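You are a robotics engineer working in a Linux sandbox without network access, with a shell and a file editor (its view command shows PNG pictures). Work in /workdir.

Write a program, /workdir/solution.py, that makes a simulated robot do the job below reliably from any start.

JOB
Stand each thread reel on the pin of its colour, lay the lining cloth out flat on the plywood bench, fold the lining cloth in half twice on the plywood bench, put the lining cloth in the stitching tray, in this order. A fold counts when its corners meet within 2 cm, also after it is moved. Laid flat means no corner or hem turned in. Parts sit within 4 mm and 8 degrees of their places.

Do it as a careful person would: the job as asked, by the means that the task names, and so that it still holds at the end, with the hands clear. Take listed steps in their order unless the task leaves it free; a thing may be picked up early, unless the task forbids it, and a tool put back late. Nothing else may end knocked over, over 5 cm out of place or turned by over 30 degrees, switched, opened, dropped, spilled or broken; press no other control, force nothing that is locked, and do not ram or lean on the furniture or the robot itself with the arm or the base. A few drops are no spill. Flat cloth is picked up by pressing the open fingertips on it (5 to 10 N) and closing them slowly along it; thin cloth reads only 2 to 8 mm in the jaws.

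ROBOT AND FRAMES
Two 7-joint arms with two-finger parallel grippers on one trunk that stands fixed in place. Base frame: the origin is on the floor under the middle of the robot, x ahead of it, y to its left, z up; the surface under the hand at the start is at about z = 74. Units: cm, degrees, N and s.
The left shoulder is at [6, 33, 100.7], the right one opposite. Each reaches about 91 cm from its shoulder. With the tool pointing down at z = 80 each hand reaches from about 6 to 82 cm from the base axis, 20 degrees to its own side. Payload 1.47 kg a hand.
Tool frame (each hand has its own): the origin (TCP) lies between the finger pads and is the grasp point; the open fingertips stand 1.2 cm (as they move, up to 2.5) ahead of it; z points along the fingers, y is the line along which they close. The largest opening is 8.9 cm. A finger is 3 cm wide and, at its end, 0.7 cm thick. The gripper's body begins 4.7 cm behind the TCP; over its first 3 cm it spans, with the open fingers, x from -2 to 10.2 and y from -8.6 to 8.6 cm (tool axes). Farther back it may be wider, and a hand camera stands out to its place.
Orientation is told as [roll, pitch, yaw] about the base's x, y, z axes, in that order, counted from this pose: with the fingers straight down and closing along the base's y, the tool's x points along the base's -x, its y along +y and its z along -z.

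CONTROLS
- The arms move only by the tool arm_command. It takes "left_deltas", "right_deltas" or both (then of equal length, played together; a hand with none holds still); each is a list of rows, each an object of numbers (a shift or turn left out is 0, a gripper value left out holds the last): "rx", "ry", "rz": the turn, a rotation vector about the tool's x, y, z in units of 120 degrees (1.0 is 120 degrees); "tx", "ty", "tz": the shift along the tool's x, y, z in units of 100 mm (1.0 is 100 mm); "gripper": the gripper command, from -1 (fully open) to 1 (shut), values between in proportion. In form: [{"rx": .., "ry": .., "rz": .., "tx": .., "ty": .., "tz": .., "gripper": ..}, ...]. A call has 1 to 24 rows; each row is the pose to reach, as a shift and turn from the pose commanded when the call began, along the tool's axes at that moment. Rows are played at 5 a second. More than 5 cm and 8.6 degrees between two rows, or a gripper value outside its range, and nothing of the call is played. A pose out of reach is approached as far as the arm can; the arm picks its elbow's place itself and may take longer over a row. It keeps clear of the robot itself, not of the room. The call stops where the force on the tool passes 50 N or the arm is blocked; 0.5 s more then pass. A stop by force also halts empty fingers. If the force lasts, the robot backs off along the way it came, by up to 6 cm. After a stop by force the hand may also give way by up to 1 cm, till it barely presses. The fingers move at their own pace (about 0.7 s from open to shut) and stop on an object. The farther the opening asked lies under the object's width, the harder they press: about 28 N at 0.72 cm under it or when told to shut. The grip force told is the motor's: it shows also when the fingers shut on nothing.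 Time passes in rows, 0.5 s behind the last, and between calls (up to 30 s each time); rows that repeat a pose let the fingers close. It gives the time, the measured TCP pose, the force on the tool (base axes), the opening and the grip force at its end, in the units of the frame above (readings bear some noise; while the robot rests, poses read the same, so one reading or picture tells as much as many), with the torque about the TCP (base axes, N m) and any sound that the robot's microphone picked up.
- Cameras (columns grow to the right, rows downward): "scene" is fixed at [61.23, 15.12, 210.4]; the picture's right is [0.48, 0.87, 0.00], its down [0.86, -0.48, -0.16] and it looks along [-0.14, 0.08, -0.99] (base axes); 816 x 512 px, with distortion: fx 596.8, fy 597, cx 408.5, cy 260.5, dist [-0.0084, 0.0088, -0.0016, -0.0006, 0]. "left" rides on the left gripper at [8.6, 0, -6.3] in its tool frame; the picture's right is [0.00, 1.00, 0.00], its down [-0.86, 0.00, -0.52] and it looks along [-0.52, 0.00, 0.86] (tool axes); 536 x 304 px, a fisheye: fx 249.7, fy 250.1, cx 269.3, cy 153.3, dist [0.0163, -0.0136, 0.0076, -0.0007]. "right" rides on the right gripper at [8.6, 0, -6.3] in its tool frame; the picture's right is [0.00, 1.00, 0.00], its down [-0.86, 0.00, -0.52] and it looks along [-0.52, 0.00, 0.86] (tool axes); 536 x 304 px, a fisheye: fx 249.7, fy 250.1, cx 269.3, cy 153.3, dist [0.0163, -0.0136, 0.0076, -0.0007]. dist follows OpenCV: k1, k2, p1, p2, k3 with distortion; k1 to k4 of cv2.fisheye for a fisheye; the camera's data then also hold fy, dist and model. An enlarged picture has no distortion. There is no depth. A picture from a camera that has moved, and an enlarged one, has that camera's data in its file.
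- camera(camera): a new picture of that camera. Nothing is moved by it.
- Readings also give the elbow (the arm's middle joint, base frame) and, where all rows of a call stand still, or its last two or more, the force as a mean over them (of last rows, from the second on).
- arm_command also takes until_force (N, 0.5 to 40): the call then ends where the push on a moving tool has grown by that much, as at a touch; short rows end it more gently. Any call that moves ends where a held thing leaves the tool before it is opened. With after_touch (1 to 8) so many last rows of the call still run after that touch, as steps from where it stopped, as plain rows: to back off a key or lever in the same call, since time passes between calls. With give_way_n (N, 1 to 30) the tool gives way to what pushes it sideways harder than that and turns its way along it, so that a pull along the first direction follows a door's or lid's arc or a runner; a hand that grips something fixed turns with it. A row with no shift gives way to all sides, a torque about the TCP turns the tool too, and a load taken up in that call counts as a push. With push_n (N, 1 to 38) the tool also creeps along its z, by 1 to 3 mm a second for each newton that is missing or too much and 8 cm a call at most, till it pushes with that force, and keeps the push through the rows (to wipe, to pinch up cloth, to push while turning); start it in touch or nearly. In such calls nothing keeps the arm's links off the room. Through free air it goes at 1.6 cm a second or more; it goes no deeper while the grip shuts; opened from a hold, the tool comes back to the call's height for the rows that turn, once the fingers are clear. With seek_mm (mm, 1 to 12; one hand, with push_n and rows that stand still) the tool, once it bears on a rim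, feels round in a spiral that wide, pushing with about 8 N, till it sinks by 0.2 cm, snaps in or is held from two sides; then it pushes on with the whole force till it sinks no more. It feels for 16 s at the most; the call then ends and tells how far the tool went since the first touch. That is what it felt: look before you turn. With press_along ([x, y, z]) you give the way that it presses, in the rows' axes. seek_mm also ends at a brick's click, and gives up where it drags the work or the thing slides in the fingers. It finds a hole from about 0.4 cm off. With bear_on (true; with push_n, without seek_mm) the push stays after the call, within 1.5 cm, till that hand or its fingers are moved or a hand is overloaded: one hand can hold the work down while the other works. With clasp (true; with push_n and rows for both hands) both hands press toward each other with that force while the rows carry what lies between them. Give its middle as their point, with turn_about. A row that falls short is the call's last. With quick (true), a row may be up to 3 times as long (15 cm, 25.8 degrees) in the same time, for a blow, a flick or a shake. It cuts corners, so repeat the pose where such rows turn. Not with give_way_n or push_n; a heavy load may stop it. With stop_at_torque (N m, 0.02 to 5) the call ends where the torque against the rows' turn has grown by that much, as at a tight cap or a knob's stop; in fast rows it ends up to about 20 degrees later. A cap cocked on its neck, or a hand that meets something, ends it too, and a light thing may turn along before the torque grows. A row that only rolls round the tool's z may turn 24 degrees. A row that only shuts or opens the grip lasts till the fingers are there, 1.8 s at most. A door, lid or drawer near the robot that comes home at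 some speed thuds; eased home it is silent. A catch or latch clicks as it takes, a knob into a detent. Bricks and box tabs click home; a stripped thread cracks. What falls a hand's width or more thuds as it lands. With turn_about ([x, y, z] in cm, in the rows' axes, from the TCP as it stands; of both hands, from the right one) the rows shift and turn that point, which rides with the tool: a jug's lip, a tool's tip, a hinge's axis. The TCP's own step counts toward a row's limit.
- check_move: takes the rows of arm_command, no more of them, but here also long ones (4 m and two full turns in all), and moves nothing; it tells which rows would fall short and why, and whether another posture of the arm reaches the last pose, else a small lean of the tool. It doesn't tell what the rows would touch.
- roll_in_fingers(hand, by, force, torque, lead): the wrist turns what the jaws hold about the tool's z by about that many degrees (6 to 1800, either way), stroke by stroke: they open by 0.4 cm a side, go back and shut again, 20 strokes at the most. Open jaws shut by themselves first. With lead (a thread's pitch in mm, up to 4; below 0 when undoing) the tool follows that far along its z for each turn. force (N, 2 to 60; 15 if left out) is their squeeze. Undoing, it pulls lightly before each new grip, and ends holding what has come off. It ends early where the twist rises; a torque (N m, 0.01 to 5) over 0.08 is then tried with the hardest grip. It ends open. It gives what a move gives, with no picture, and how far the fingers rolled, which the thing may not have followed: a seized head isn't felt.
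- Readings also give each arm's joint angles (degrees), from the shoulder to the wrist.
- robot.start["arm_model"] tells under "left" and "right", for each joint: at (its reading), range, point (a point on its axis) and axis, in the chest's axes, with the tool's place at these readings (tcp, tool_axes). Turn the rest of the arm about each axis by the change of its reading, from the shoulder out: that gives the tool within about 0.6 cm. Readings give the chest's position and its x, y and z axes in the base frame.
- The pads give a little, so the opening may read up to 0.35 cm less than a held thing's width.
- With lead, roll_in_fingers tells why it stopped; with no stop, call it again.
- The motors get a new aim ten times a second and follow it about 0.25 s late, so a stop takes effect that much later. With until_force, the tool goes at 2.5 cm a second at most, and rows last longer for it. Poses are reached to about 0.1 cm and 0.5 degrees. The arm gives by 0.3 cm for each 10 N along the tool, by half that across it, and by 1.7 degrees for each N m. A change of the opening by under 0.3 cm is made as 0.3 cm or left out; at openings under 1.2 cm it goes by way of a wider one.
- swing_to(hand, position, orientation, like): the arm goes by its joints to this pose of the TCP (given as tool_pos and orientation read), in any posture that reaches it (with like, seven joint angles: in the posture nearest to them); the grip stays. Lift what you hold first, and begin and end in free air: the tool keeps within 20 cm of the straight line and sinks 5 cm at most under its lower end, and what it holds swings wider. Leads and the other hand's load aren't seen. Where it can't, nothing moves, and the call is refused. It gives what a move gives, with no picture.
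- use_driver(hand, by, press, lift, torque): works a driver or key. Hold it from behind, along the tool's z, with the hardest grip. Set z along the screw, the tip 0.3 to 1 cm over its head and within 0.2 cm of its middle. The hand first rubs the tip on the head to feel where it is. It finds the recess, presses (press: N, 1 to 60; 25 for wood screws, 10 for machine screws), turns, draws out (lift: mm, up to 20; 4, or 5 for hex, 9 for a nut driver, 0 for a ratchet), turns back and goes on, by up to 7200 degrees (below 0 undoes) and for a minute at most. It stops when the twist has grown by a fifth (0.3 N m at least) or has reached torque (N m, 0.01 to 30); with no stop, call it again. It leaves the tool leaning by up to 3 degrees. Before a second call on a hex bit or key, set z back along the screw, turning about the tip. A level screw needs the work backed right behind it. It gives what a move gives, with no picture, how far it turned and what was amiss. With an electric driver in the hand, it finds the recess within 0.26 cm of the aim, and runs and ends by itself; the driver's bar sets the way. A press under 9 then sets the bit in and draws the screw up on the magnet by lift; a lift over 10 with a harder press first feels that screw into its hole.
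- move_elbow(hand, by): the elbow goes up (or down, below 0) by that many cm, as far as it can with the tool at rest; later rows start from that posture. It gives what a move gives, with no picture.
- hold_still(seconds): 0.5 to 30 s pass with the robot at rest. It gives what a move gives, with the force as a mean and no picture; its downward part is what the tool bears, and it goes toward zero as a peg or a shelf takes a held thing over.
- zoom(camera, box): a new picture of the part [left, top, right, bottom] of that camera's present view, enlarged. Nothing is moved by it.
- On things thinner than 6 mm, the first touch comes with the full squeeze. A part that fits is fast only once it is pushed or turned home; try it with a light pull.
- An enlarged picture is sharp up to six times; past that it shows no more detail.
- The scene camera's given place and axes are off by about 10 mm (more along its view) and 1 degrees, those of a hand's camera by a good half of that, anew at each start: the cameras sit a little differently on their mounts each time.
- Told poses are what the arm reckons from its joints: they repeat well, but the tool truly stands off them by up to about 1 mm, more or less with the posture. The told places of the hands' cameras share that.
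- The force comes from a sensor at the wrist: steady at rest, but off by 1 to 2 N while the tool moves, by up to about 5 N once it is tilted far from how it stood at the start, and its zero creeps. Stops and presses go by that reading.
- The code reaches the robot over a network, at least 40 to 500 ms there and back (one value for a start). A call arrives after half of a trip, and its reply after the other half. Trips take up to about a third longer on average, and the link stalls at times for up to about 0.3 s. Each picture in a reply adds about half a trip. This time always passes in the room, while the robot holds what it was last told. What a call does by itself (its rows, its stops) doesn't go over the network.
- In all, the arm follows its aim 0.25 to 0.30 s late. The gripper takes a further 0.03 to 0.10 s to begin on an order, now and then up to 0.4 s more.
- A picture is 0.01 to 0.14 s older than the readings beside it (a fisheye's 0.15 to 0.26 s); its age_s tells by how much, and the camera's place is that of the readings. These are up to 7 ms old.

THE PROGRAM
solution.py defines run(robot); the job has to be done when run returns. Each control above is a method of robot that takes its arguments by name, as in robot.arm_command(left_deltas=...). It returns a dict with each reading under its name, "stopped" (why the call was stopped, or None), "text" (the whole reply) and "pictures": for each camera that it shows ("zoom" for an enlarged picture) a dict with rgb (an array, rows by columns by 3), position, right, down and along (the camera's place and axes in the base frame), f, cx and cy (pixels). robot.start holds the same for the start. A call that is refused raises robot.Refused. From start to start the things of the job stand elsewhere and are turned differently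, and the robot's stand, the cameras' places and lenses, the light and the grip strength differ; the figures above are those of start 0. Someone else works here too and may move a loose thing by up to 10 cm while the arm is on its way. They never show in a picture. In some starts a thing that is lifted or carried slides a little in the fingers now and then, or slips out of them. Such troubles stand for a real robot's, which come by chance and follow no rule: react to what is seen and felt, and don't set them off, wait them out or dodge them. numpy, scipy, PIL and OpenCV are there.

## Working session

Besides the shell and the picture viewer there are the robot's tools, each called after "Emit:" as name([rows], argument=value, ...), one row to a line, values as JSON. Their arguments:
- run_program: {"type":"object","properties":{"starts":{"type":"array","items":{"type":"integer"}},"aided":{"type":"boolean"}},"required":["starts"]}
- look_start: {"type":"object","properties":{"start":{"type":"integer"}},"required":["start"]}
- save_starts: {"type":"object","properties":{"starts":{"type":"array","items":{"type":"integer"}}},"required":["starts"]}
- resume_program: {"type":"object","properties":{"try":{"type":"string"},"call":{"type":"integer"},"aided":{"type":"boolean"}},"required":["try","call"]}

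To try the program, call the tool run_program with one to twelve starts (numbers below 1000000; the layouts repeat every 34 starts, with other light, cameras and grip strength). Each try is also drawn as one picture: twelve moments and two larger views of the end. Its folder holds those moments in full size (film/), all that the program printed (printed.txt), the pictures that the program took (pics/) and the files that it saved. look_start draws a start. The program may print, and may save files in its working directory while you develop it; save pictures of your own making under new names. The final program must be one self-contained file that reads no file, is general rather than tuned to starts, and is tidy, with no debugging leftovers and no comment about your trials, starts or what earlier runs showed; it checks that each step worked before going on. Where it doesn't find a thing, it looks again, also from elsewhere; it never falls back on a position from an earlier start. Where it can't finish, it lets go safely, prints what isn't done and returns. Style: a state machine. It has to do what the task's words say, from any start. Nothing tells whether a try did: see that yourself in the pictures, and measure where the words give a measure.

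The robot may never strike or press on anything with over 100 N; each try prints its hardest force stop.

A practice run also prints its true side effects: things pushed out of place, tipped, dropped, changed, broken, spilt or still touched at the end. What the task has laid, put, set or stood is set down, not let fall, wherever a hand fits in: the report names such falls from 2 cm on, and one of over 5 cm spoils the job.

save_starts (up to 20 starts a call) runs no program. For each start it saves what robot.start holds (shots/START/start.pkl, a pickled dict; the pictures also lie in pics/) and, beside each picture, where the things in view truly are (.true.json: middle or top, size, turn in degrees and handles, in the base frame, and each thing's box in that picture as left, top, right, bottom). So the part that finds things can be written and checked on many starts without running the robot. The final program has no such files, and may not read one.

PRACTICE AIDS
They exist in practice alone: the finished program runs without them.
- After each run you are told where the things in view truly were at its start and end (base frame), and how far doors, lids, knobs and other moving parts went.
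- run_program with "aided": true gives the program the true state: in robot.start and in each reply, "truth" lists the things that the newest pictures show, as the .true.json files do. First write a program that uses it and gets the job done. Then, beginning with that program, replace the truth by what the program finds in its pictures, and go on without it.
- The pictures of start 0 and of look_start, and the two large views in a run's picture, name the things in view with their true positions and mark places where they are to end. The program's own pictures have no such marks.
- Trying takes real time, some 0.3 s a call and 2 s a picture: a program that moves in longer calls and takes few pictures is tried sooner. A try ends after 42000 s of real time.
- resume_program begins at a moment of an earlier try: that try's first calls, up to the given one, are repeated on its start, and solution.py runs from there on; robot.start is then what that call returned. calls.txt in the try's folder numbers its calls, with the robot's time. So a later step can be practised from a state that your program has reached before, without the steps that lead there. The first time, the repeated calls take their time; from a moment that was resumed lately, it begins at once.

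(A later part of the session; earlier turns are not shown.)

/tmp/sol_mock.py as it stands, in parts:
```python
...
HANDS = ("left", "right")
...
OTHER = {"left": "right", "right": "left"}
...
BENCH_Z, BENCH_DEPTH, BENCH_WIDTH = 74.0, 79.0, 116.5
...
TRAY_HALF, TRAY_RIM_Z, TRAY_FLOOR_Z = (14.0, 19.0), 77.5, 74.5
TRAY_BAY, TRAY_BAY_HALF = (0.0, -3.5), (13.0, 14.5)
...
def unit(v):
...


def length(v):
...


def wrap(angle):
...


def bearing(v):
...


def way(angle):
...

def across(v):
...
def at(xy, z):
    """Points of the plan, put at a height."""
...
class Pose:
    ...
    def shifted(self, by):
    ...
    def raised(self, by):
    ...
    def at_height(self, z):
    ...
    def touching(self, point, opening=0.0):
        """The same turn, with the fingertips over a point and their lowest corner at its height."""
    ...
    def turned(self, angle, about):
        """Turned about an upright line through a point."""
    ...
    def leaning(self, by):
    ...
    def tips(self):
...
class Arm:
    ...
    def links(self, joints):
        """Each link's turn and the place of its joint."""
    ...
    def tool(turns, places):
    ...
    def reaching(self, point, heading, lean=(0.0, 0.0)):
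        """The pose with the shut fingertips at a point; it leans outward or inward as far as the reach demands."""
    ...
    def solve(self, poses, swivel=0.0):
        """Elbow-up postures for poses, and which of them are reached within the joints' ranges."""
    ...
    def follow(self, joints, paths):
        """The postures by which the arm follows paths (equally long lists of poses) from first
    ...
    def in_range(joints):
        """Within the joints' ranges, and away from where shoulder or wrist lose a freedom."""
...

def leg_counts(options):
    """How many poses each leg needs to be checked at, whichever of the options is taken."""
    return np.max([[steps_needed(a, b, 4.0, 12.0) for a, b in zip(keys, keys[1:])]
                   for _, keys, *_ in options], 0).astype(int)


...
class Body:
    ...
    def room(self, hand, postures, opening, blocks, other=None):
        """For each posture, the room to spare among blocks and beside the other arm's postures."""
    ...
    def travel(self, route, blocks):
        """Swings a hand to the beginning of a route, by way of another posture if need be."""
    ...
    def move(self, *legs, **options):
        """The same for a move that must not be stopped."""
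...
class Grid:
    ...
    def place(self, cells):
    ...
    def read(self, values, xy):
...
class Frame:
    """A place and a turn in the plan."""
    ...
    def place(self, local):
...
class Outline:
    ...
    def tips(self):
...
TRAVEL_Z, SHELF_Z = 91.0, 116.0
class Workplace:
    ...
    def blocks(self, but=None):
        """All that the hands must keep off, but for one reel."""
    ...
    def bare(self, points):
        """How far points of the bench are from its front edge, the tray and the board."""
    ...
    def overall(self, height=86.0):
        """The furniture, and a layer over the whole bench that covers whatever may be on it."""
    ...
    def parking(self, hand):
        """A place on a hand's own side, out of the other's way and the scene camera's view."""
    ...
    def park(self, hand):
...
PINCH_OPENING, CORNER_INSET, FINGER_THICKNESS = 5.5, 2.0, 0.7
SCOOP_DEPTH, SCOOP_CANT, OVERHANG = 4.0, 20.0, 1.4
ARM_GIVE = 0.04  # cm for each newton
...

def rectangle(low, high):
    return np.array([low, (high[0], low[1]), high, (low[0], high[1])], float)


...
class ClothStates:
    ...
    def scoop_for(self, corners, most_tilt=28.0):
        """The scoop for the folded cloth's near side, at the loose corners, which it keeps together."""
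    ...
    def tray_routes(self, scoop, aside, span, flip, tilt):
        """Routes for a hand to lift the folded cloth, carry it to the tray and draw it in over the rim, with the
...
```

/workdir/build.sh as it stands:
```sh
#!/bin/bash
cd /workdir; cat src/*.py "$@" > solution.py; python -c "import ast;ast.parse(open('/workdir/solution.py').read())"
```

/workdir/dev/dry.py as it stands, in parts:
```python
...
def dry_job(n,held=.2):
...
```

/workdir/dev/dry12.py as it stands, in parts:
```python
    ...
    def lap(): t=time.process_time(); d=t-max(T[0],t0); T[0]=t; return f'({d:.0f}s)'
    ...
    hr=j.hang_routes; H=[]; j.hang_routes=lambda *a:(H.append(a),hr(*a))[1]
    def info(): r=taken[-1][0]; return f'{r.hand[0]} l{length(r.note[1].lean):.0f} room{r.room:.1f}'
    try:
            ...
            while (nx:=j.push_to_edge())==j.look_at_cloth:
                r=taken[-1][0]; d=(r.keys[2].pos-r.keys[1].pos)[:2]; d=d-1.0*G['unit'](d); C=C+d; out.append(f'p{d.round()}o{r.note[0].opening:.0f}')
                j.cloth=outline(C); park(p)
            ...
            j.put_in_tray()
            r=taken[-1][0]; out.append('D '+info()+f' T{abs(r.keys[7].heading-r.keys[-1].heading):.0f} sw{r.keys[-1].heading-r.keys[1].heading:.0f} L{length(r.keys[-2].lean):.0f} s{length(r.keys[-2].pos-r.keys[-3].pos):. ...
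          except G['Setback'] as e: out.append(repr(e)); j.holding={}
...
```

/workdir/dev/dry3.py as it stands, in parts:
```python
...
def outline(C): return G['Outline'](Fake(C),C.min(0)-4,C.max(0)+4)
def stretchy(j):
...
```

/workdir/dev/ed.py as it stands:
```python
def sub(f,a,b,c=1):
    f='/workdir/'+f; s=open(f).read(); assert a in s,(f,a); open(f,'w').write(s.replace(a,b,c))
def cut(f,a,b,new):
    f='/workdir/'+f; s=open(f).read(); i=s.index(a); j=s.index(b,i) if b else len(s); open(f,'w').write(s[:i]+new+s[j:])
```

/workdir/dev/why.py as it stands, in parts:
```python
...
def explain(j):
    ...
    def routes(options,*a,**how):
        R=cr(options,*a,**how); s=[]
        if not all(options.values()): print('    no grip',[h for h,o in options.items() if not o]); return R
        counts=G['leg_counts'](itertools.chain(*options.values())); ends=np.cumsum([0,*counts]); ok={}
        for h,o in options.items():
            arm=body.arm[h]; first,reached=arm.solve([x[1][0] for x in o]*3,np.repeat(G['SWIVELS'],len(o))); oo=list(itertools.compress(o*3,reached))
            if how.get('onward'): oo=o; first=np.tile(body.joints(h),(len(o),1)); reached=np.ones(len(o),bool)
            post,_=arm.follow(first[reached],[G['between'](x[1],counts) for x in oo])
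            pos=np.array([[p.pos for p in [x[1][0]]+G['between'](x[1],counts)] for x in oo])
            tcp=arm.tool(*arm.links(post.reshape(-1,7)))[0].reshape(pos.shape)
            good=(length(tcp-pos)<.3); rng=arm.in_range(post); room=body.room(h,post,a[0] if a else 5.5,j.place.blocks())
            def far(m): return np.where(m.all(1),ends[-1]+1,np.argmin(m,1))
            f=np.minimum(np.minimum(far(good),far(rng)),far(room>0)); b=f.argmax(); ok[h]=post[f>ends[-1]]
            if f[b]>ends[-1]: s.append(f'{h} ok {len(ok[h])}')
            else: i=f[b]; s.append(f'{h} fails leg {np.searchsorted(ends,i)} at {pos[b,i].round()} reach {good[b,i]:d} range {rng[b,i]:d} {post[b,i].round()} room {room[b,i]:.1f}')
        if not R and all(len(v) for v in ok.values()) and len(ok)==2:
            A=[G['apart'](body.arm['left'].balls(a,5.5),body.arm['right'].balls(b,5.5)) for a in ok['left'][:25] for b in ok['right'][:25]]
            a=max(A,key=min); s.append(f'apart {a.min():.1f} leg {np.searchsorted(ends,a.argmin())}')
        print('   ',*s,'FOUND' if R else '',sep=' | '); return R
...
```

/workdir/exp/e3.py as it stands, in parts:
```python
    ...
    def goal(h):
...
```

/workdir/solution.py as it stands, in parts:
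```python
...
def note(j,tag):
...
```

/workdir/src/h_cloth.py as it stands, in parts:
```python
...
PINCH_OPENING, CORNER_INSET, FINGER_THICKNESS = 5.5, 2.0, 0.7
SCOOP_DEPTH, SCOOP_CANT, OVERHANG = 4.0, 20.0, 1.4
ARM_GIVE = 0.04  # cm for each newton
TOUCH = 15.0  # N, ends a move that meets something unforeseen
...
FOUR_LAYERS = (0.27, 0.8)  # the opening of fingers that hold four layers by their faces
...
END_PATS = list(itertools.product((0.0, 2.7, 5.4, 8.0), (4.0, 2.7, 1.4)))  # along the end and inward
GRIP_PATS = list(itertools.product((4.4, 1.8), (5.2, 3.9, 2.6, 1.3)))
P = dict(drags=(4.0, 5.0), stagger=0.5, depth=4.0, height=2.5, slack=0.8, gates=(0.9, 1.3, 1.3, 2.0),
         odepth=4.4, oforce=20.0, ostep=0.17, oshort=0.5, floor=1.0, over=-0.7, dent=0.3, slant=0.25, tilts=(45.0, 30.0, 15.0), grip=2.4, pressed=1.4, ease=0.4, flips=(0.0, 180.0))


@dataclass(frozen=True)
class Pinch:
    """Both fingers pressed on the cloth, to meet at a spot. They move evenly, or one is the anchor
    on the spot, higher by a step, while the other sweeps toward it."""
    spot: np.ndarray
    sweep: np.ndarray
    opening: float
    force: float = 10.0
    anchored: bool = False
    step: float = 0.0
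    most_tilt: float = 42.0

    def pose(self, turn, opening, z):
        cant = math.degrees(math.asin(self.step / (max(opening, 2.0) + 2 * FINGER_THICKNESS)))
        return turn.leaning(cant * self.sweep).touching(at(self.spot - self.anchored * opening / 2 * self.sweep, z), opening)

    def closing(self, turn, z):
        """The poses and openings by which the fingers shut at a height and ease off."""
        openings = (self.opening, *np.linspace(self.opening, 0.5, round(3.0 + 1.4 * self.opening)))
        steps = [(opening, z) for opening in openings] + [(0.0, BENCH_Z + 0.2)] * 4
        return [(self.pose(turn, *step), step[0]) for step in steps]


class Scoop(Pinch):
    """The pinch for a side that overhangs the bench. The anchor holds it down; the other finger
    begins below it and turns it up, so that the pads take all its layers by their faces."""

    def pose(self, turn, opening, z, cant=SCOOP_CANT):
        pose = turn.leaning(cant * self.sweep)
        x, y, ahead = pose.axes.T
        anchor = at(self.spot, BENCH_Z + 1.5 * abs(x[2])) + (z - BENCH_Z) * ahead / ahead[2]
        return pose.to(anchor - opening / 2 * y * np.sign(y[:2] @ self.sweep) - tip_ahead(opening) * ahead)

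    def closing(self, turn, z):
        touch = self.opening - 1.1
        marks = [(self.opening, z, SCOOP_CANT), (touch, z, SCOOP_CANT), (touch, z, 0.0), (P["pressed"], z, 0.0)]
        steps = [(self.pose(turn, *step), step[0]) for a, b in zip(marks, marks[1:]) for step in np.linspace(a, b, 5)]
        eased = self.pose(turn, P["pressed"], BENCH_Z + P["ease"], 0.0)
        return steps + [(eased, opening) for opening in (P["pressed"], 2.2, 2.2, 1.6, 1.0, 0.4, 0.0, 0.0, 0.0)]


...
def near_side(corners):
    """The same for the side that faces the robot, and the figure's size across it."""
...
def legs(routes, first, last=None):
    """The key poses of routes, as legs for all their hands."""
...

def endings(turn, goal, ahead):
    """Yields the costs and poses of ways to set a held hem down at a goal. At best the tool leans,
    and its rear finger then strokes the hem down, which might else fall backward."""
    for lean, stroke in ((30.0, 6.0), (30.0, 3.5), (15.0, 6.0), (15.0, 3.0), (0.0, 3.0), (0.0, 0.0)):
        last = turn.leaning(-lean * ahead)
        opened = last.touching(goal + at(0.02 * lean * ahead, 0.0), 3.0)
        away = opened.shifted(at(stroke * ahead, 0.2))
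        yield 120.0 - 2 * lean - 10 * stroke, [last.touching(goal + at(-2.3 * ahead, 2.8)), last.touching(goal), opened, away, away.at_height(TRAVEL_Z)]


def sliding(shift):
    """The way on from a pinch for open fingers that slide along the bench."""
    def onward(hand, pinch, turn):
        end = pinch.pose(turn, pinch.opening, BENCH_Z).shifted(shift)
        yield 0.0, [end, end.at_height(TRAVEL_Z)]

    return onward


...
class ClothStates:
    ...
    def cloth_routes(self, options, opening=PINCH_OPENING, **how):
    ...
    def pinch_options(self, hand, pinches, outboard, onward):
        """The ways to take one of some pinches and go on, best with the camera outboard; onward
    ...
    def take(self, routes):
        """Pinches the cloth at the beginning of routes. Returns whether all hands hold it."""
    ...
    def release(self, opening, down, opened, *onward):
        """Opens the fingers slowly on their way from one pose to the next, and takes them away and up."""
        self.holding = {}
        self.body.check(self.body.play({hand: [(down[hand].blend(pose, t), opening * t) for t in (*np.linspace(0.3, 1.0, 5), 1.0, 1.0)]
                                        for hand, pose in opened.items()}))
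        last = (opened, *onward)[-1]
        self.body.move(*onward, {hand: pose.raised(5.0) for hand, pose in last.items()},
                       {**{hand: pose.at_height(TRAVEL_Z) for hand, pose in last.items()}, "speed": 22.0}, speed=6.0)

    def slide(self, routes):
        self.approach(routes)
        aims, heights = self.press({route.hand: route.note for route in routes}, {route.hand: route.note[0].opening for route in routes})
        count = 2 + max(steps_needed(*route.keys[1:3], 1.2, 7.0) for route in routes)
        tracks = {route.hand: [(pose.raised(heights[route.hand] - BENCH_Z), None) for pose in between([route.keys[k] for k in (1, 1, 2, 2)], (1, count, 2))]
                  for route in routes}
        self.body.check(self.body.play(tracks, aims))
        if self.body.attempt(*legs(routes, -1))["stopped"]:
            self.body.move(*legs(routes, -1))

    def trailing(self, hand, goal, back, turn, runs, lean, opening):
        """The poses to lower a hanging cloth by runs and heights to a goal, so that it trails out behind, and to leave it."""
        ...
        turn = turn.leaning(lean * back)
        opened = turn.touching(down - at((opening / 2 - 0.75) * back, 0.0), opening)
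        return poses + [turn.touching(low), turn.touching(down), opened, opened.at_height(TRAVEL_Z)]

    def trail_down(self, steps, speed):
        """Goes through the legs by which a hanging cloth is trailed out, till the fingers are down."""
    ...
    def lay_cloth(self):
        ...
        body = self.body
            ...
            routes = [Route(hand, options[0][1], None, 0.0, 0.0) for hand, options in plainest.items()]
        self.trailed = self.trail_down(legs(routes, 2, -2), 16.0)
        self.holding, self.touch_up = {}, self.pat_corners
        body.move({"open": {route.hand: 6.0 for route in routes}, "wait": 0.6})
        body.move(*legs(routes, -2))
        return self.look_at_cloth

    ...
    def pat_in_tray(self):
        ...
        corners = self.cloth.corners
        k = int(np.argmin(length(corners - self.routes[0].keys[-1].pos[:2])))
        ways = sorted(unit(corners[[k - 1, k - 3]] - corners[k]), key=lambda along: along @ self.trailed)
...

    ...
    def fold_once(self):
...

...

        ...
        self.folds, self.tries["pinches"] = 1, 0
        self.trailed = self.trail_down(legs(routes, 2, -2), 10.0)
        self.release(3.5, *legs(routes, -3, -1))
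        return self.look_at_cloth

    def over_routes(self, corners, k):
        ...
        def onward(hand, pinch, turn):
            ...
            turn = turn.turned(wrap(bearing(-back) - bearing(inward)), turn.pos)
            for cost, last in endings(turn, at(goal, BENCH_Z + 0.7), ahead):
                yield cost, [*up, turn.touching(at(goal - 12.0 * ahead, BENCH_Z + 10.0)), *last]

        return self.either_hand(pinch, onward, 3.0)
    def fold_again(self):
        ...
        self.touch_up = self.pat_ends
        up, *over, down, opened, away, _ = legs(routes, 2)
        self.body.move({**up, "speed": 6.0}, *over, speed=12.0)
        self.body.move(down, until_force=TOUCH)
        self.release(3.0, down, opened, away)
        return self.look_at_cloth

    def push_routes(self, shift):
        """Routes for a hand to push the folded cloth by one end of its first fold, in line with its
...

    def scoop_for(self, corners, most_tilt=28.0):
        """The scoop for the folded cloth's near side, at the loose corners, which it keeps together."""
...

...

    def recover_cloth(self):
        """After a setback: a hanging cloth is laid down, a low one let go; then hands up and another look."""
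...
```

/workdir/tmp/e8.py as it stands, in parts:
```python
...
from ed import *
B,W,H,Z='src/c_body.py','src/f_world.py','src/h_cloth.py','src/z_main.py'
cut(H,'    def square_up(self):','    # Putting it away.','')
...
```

```bash
cd /workdir/dev && cat > dry15.py <<'E'
"""why tray routes fail: start, y of grip corner, direction of loose end"""
from why import *
n=int(sys.argv[1]); y=float(sys.argv[2]); s=float(sys.argv[3])
m,j,p,C0=dry_job(n,.3); stretchy(j); x=p.corner[0]-G['OVERHANG']
C=G['rectangle']((x,min(y,y-s*18.5)),(x+21.5,max(y,y-s*18.5))); j.toward_fold=np.array([0,-s]); j.cloth=outline(C); park(p)
P=G['P']; print(p.tray); body=j.body
scoop,aside,span=j.scoop_for(j.cloth.corners,16.)
def routes(options,op,**how):
    (h,o),=options.items()
    if not o: print('  no grip',h); return []
    groups={}
    for x in o: groups.setdefault((round(x[1][-1].heading-x[1][1].heading),*x[1][-4].tips[:2].round()),[]).append(x)
    for key,o in sorted(groups.items()):
        counts=G['leg_counts'](o); ends=np.cumsum([0,*counts]); arm=body.arm[h]
        first,reached=arm.solve([x[1][0] for x in o]*3,np.repeat(G['SWIVELS'],len(o))); oo=list(itertools.compress(o*3,reached))
        post,_=arm.follow(first[reached],[G['between'](x[1],counts) for x in oo]); pos=np.array([[p.pos for p in [x[1][0]]+G['between'](x[1],counts)] for x in oo])
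        tcp=arm.tool(*arm.links(post.reshape(-1,7)))[0].reshape(pos.shape)
        good=(length(tcp-pos)<.3); rng=arm.in_range(post); room=body.room(h,post,op,j.place.blocks(),j.place.parking(G['OTHER'][h]).postures)
        def far(m): return np.where(m.all(1),ends[-1]+1,np.argmin(m,1))
        f=np.minimum(np.minimum(far(good),far(rng)),far(room>0)); b=f.argmax(); i=f[b]
        KEY=(key[0],round(oo[b][1][-4].tips[0]),round(oo[b][1][-4].tips[1]))
        if h=='right' or os.environ.get('L'): print('  ',h,KEY,'OK' if i>ends[-1] else f'leg {np.searchsorted(ends,i)} at {pos[b,i].round()} reach {good[b,i]:d} range {rng[b,i]:d} {post[b,i].round()} room {room[b,i]:.1f}')
    return []
j.cloth_routes=routes
for flip in(0.,180.):
  for tilt in map(float,sys.argv[4:]): print('flip',flip,'tilt',tilt); j.tray_routes(scoop,aside,span,flip,tilt)
E
export SOL=/tmp/sol_mock.py; python dry15.py 5 0 1 30 2>&1 | awk '!s[$2 substr($0,25,40)]++' | cut -c1-170; python dry15.py 28 0 1 30 2>&1 | awk '!s[$2 substr($0,25,40)]++' | cut -c1-170; sed -n 45,57p ../src/f_world.py
```

```text
Frame(centre=array([ 68.5, -28.2]), yaw=44.0)
flip 0.0 tilt 30.0
   right (-226, 70, -39) leg 6 at [ 65.  -8. 108.] reach 1 range 0 [ 29.  26. -10.  67.  11.  76. 173.] room 4.1
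   right (-136, 81, -31) leg 9 at [ 69. -31.  89.] reach 1 range 1 [  7.  32.   4.  88. -30.  59.  95.] room -1.7
   right (-46, 72, -22) leg 6 at [ 63. -44. 108.] reach 1 range 1 [ 27.   7. -45.  99.  21.  60. -50.] room -0.7
   right (44, 61, -30) leg 6 at [ 69. -22. 107.] reach 1 range 0 [  75.   13.  -70.  114.   82.   24. -144.] room 0.1
flip 180.0 tilt 30.0
   right (-226, 62, -32) leg 6 at [ 70. -26. 107.] reach 1 range 1 [ 12.   7.  -4. 111. -61.  24. 104.] room -1.2
   right (-136, 71, -40) leg 11 at [ 70. -41.  78.] reach 1 range 1 [-23.  40.  12. 100.  37.  30.   1.] room -0.2
   right (-46, 79, -30) leg 8 at [ 56. -29.  99.] reach 1 range 0 [ 62.   3. -70. 116.  37.  64. -99.] room 4.1
   right (44, 71, -21) leg 6 at [ 62. -47. 108.] reach 1 range 0 [  33.   20.  -58.   85.   18.   75. -175.] room 3.0
Frame(centre=array([ 60.8, -24.4]), yaw=76.0)
flip 0.0 tilt 30.0
   right (-194, 68, -33) leg 14 at [ 70. -35.  85.] reach 1 range 1 [-4. 39. -3. 82. 21. 58. 86.] room -3.0
   right (-104, 72, -20) leg 14 at [ 73. -17.  85.] reach 1 range 1 [  4.  54.  18.  57. -15.  70.  33.] room -2.0
   right (-14, 61, -17) leg 6 at [ 66. -35. 108.] reach 1 range 1 [ 32.  11. -45.  96.  34.  60. -74.] room -1.4
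   right (76, 56, -30) leg 6 at [ 73. -12. 108.] reach 1 range 1 [  42.   28.  -37.   78.   38.   53. -128.] room -3.4
flip 180.0 tilt 30.0
   right (-194, 57, -31) leg 6 at [ 66. -14. 108.] reach 1 range 1 [ 28.   9.  -5. 100. -29.  45.  66.] room -0.4
   right (-104, 69, -33) leg 14 at [ 68. -36.  85.] reach 1 range 1 [  9.  38. -16.  85.  12.  59.   4.] room -2.6
   right (-14, 71, -20) leg 8 at [ 50. -31.  99.] reach 1 range 0 [  88.  -21.  -87.  114.    1.   73. -104.] room 4.1
   right (76, 59, -17) leg 6 at [ 64. -38. 108.] reach 1 range 0 [  37.   17.  -45.   85.    3.   72. -174.] room 0.7
    def furniture(self):
        """The walls along the bench's left and far edges, the shelf on struts over its far right
        corner, the robot's own stand and all that is behind it."""
        (_, right), (far, left) = self.bounds
        return [block((50.0, left + 50.3), (200.0, 50.0), rounding=self.doubt),
                block((far + 50.0, 0.0), (50.0, 200.0), rounding=self.doubt),
                block((far, right), (28.5, 35.0), 130.0, 113.5, rounding=self.doubt),
                *[block((far, right + aside), (out, 1.0), 130.0, low, rounding=self.doubt)
                  for aside in (3.2, 31.7) for out, low in ((8.0, 103.0), (15.0, 107.0), (22.0, 110.5))],
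                block((4.0, 0.0), (11.5, 48.0), BENCH_Z + 0.1),
                block((-5.0, 0.0), rounding=3.0),
                block((-67.0, 0.0), (50.0, 200.0))]
```

```bash
cd /workdir && cat > /tmp/e.py <<'E'
import sys,re; sys.path.insert(0,'/workdir/dev')
from ed import *
f='src/h_cloth.py'
sub(f,'SCOOP_DEPTH, SCOOP_CANT, OVERHANG = 4.0, 20.0, 1.4','SCOOP_DEPTH, SCOOP_CANT, SCOOP_INSET, OVERHANG = 4.2, 20.0, 2.4, 2.0')
sub(f,'''class Scoop(Pinch):
    """The pinch for a side that overhangs the bench. The anchor holds it down; the other finger
    begins below it and turns it up, so that the pads take all its layers by their faces."""
''','''@dataclass(frozen=True)
class Scoop(Pinch):
    """The pinch for a side that overhangs the bench. The anchor holds it down; the other finger
    begins below it and turns it up, so that the pads take all its layers by their faces.
    brink: how near it can come before it meets the bench. aside: from the side's middle. span: the size behind it."""
    brink: float = 0.0
    aside: np.ndarray = None
    span: float = 0.0

    @property
    def hang(self):
        """How far down the cloth reaches when it hangs from here."""
        return np.hypot(self.span - SCOOP_DEPTH + 1.0, 2 * length(self.aside) + SCOOP_INSET)

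    def hanging(self, arm, turn, point, swing, flip, tilt, stops):
        """Poses along the diagonal of the cloth as it would lie, held at a point, swung round and perhaps flipped.
        At each stop (run, height, share) the tool is tilted and turned, so that it hangs by this diagonal."""
        aside, inward = Frame(np.zeros(2), swing).place([self.aside, self.sweep * way(flip)[0]])
        diagonal = unit((self.span / 2 - 2.5) * inward - aside)
        turns = [turn.leaning(share * tilt * unit(aside)).turned(share * tilt * np.sign(across(inward) @ diagonal), turn.pos) for *_, share in stops]
        return [arm.reaching(at(point + run * diagonal, BENCH_Z + z), turn.heading, turn.lean) for (run, z, _), turn in zip(stops, turns)]
''')
sub(f,'touch = self.opening - 1.1\n','touch = np.clip((self.brink + 0.4) / math.cos(math.radians(SCOOP_CANT)), 2.2, self.opening)\n')
cut(f,'def endings(','def sliding(','''def endings(turn, goal, ahead, ways):
    """Yields the costs and poses of ways to set a held hem down at a goal. At best the tool leans,
    and its rear finger then strokes the hem down, which might else fall backward."""
    for lean, stroke in ways:
        last = turn.leaning(-lean * ahead)
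        opened = last.touching(goal + at(0.02 * lean * ahead, 0.0), 3.0)
        away = opened.shifted(at(stroke * ahead, 0.2))
        yield 120.0 - 2 * lean - 10 * stroke, [last.touching(goal + at(-2.3 * ahead, 2.8)), last.touching(goal), opened, away, away.raised(5.0)]


''')
sub(f,'''            for cost, last in endings(turn, at(goal, BENCH_Z + 0.7), ahead):
                yield cost, [*up, turn.touching(at(goal - 12.0 * ahead, BENCH_Z + 10.0)), *last]
''','''            for cost, last in endings(turn, at(goal, BENCH_Z + 0.7), ahead, ((30, 6), (15, 6), (30, 3), (15, 3), (0, 3), (0, 0))):
                yield cost, [*up, turn.touching(at(goal - 12.0 * ahead, BENCH_Z + 10.0)), *last, last[-1].at_height(TRAVEL_Z)]
''')
sub(f,'''        up, *over, down, opened, away, _ = legs(routes, 2)
        self.body.move({**up, "speed": 6.0}, *over, speed=12.0)
        self.body.move(down, until_force=TOUCH)
        self.release(3.0, down, opened, away)
''','''        up, *over, down = legs(routes, 2, -4)
        self.body.move({**up, "speed": 6.0}, *over, speed=12.0)
        self.body.move(down, until_force=TOUCH)
        self.release(3.0, *legs(routes, -5))
''')
cut(f,'        last = (opened, *onward)[-1]','    def slide(','''        self.body.move(*onward[:-1], {**onward[-1], "speed": 16.0}, speed=6.0)

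''')
sub(f,'''"""Opens the fingers slowly on their way from one pose to the next, and takes them away and up."""''','''"""Opens the fingers slowly on their way from one pose to the next, and takes them onward."""''')
sub(f,'return poses + [turn.touching(low), turn.touching(down), opened, opened.at_height(TRAVEL_Z)]','return poses + [turn.touching(low), turn.touching(down), opened, opened.raised(5.0), opened.at_height(TRAVEL_Z)]')
sub(f,'self.trail_down(legs(routes, 2, -2), 16.0)','self.trail_down(legs(routes, 2, -3), 16.0)')
sub(f,'''"wait": 0.6})
        body.move(*legs(routes, -2))''','''"wait": 0.6})
        body.move(*legs(routes, -3))''')
sub(f,'''self.trail_down(legs(routes, 2, -2), 10.0)
        self.release(3.5, *legs(routes, -3, -1))''','''self.trail_down(legs(routes, 2, -3), 10.0)
        self.release(3.5, *legs(routes, -4))''')
sub(f,'self.routes[0].keys[-1].pos[:2]','self.routes[1].keys[-5].tips[:2]')
cut(f,'    def scoop_for(','    def recover_cloth(','''    def scoop_for(self, corners):
        """The scoop for the folded cloth's near side, at the loose corners, which it keeps together."""
        middle, inward, span = near_side(corners)
        aside = -(self.cloth.area / span / 2 - SCOOP_INSET) * np.sign(across(inward) @ self.toward_fold) * across(inward)
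        spot, opening = middle + aside + SCOOP_DEPTH * inward, (SCOOP_DEPTH + 0.3) * math.cos(math.radians(SCOOP_CANT))
        brink = (spot[0] + 1.5 * abs(inward[1]) - self.place.corner[0]) / inward[0]
        return Scoop(spot, inward, opening, 6.0, most_tilt=28.0, brink=brink, aside=aside, span=span)

    def push_plans(self):
        """The first and the whole shift of ways to push the folded cloth till a little of it overhangs
        the bench's front edge, the easiest first. It arches up unless it is pushed nearly along its first
        fold, so it goes aslant, best by its loose ends, or zigzag."""
        cloth, place = self.cloth, self.place
        scoop = self.scoop_for(cloth.corners)
        inward, aside, short = scoop.sweep, -unit(scoop.aside), scoop.brink + OVERHANG - SCOOP_DEPTH
        plans = {0: (0.0, np.zeros(2), np.zeros(2))} if -1.5 < short < 0.4 else {}
        for there, back in list(itertools.product(range(0, 31, 2), range(0, 29, 2)))[1:]:
            ahead = short + (there - back) * aside[0] / inward[0]
            slant = ahead / (there + back)
            first, whole = (there or -back) * aside - (there or back) * slant * inward, (there - back) * aside - ahead * inward
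            cost = 150 * max(abs(slant) - P["slant"], 0.0) + 0.2 * (there + back) + 15 * (back > 0)
            if abs(slant) < 0.6 and cost < plans.get(there - back, [np.inf])[0]:
                lane = cloth.rim[::8, None] + [first / 2, first, (first + whole) / 2, whole]
                if place.bare(np.maximum(lane, place.corner + [1.0, 0.0])).min() > min(place.bare(cloth.rim).min(), 0.0) - 0.5:
                    plans[there - back] = cost, first, whole
        return [plan[1:] for plan in sorted(plans.values(), key=lambda plan: plan[0])]

    def push_to_edge(self):
        """Pushes the folded cloth toward a place at the edge from which a hand can take it to the tray."""
        self.tries["pushes"] += 1
        known = {}
        for carries, (first, whole) in itertools.product(CARRIES, self.push_plans()) if self.tries["pushes"] < 9 else ():
            pushes = first.any() and self.push_routes(first + (0.3 if first @ self.toward_fold > 0 else 1.0) * unit(first))
            self.routes = (pushes or not first.any()) and self.routes_to_tray(self.scoop_for(self.cloth.corners + whole), carries, known)
            if self.routes and not pushes:
                return self.put_in_tray
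            if self.routes:
                self.slide(pushes)
                return self.look_at_cloth
        return self.lift_cloth

    def tray_route(self, lift, flip, tilt, lean):
        """The route on which a hand that has lifted the folded cloth draws it in over the tray's rim."""
        tray, arm, (scoop, turn), options = self.place.tray, self.body.arm[lift.hand], lift.note, []
        hang = scoop.hang
        for quarter, shift in itertools.product(range(4), (0.0, 1.0, -1.0)):
            back = way(tray.yaw + 90 * quarter)
            room = TRAY_BAY_HALF[1 - quarter % 2] - length(scoop.aside) - SCOOP_INSET - 1.5
            side = tray.place(TRAY_BAY) + (TRAY_BAY_HALF[quarter % 2] - 2.2 - scoop.span + SCOOP_DEPTH) * back + shift * room * across(back)
            swing = bearing(back) - bearing(scoop.sweep) + flip
            end, outward = Frame(side, swing).place(scoop.aside), way(arm.outward(side))
            last = turn.turned(swing, turn.pos).leaning(lean * outward)
            down = scoop.hanging(arm, last, end, swing, flip, tilt, ((hang + 7.0, hang + 7.0, 1.0), (hang + 7.0, hang + 2.0, 1.0),
                                                                     (hang - 1.0, hang - 2.0, 1.0), (hang / 2 - 1.0, hang / 2 + 0.5, 0.8)))
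            options += [(cost / 2 + 10 * abs(shift), [*down, *poses, poses[-1].shifted(-16.0 * outward).at_height(TRAVEL_Z)])
                        for cost, poses in endings(last, at(end, TRAY_FLOOR_Z + 1.0), -back, ((15, 3), (0, 3), (0, 0)))]
        return next(iter(self.cloth_routes({lift.hand: options}, 3.0)), None)

    def routes_to_tray(self, scoop, carries, known):
        """Routes for a hand to scoop the folded cloth up and to lay it in the tray; known keeps the latter."""
        def onward(hand, _, turn):
            shut = scoop.pose(turn, 0.0, BENCH_Z + 0.5, 0.0)
            for tilt in (30.0, 0.0):
                stops = (0.0, 2.0, 0.0), (1.0, 5.0, 0.3), (9.0, scoop.hang - 7.0, 1.0), (12.0, scoop.hang + 7.0, 1.0)
                yield 15.0 - tilt / 2, [shut, *scoop.hanging(self.body.arm[hand], turn, shut.tips[:2], 0.0, 0.0, tilt, stops)]

        lifts = [route for hand in HANDS for route in self.body.routes(hand, self.pinch_options(hand, [scoop], way(0.0), onward), scoop.opening,
                                                                       self.place.blocks(), self.place.parking(OTHER[hand]).postures)]
        for carry, lift in itertools.product(carries, sorted((lift for lift in lifts if lift.room > 0), key=lambda lift: lift.price)):
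            turn = lift.note[1]
            key = carry, lift.hand, round(wrap(turn.heading - bearing(scoop.sweep))), round(way(turn.heading) @ turn.lean)
            if key not in known:
                known[key] = self.tray_route(lift, *carry)
            if known[key]:
                return lift, known[key]
        return None

    def put_in_tray(self):
        """The opening tells whether the fingers have all four layers; if not, they leave them where they were."""
        body, (lift, lay) = self.body, self.routes
        hand, (scoop, turn) = lift.hand, lift.note
        if self.take([lift]):
            for leg in legs([lift], 3, 5):
                if FOUR_LAYERS[0] < body.opening(hand) < FOUR_LAYERS[1]:
                    body.move(leg, speed=8.0)
            if FOUR_LAYERS[0] < body.opening(hand) < FOUR_LAYERS[1]:
                body.move(*legs([lift], 5), speed=12.0)
                body.travel(lay, self.place.overall(BENCH_Z + scoop.hang))
                self.trail_down(legs([lay], 1, -4), 9.0)
                self.trailed, self.touch_up = unit((lay.keys[-6].tips - lay.keys[-5].tips)[:2]), self.pat_in_tray
                self.release(3.0, *legs([lay], -5))
                return self.look_at_cloth
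            body.move(*legs([lift], 2, 3), speed=6.0)
        opened = scoop.pose(turn, 5.0, BENCH_Z + 0.6, 0.0)
        self.release(5.0, {hand: body.pose(hand)}, {hand: opened}, {hand: opened.at_height(TRAVEL_Z)})
        return self.look_at_cloth

''')
sub(f,'GRIP_PATS =','''# Ways to carry the folded cloth, in ranks: flip, tilt and outward lean. Its layers shift least if it isn't flipped.
CARRIES = (((0, 45, 0), (0, 30, 0), (0, 30, 20)), ((0, 15, 0), (0, 15, 20), (0, 15, 40)), ((180, 30, 0), (180, 30, 20), (180, 15, 20), (180, 15, 40)))
GRIP_PATS =''')
sub(f,'floor=1.0, ','')
sub(f,'over=-0.7, dent=0.3, slant=0.25, tilts=(45.0, 30.0, 15.0), grip=2.4, ','slant=0.25, ')
sub(f,', flips=(0.0, 180.0)','')
E
python /tmp/e.py; grep -n "^P = " -A2 src/h_cloth.py; ./build.sh exp/dbg.py; cp solution.py /tmp/sol_mock.py; cd dev; python - <<'E'
s=open('dry12.py').read()
i=s.index("            r=taken[-1][0]; out.append('D '"); j=s.index('\n',i)
s=s[:i]+"            r=taken[-1][0]; y=j.routes[1]; out.append('D '+info()+f' y{r.note[0].spot[1]:.0f} {HOW[id(y)]} L{length(y.keys[-3].lean):.0f} s{length(y.keys[-3].pos-y.keys[-4].pos):.0f} r{y.room:.1f}'+lap())"+s[j:]
s=s.replace("    def info()","    HOW={}; KEEP=[]; tr=j.tray_route; j.tray_route=lambda l,*c:(KEEP.append(tr(l,*c)),HOW.__setitem__(id(KEEP[-1]),c),KEEP[-1])[2]\n    def info()")
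s=s.replace("d=d-1.0*G['unit'](d)","d=d-(.3+.5+j.cloth.unevenness if d@j.toward_fold>0 else 1.5+j.cloth.unevenness)*G['unit'](d)")
open('dry12.py','w').write(s)
E
export SOL=/tmp/sol_mock.py; time python dry12.py 9 5 28 0 2>&1 | tail -12 | sed -E 's/ room[0-9.]+//g; s/ \| pat[lr]+\([0-9]+s\)//' | cut -c1-330
```

```text
17:P = dict(drags=(4.0, 5.0), stagger=0.5, depth=4.0, height=2.5, slack=0.8, gates=(0.9, 1.3, 1.3, 2.0),
18-         odepth=4.4, oforce=20.0, ostep=0.17, oshort=0.5, slant=0.25, pressed=1.4, ease=0.4)
19-
                                                                   self.place.blocks(), self.place.parking(OTHER[hand]).postures)]
                                                                   ^^^^^^^^^^^^^^^^^^^^^^^^^^^^^^^^^^^^^^^^^^^^^^^^^^^^^^^^^^^^^^
  File "solution.py", line 430, in routes
    first, reached = arm.solve([option[1][0] for option in options] * len(SWIVELS), swivels)
                     ~~~~~~~~~^^^^^^^^^^^^^^^^^^^^^^^^^^^^^^^^^^^^^^^^^^^^^^^^^^^^^^^^^^^^^^
  File "solution.py", line 248, in solve
    out, tilt, radius, height = self.wrist(pos, axes)
                                ~~~~~~~~~~^^^^^^^^^^^
  File "solution.py", line 230, in wrist
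    back = pos - 24.7 * axes[..., 2] - self.shoulder
                        ~~~~^^^^^^^^
IndexError: index 2 is out of bounds for axis 0 with size 0
real	0m30.144s
user	0m28.670s
sys	0m1.639s
```

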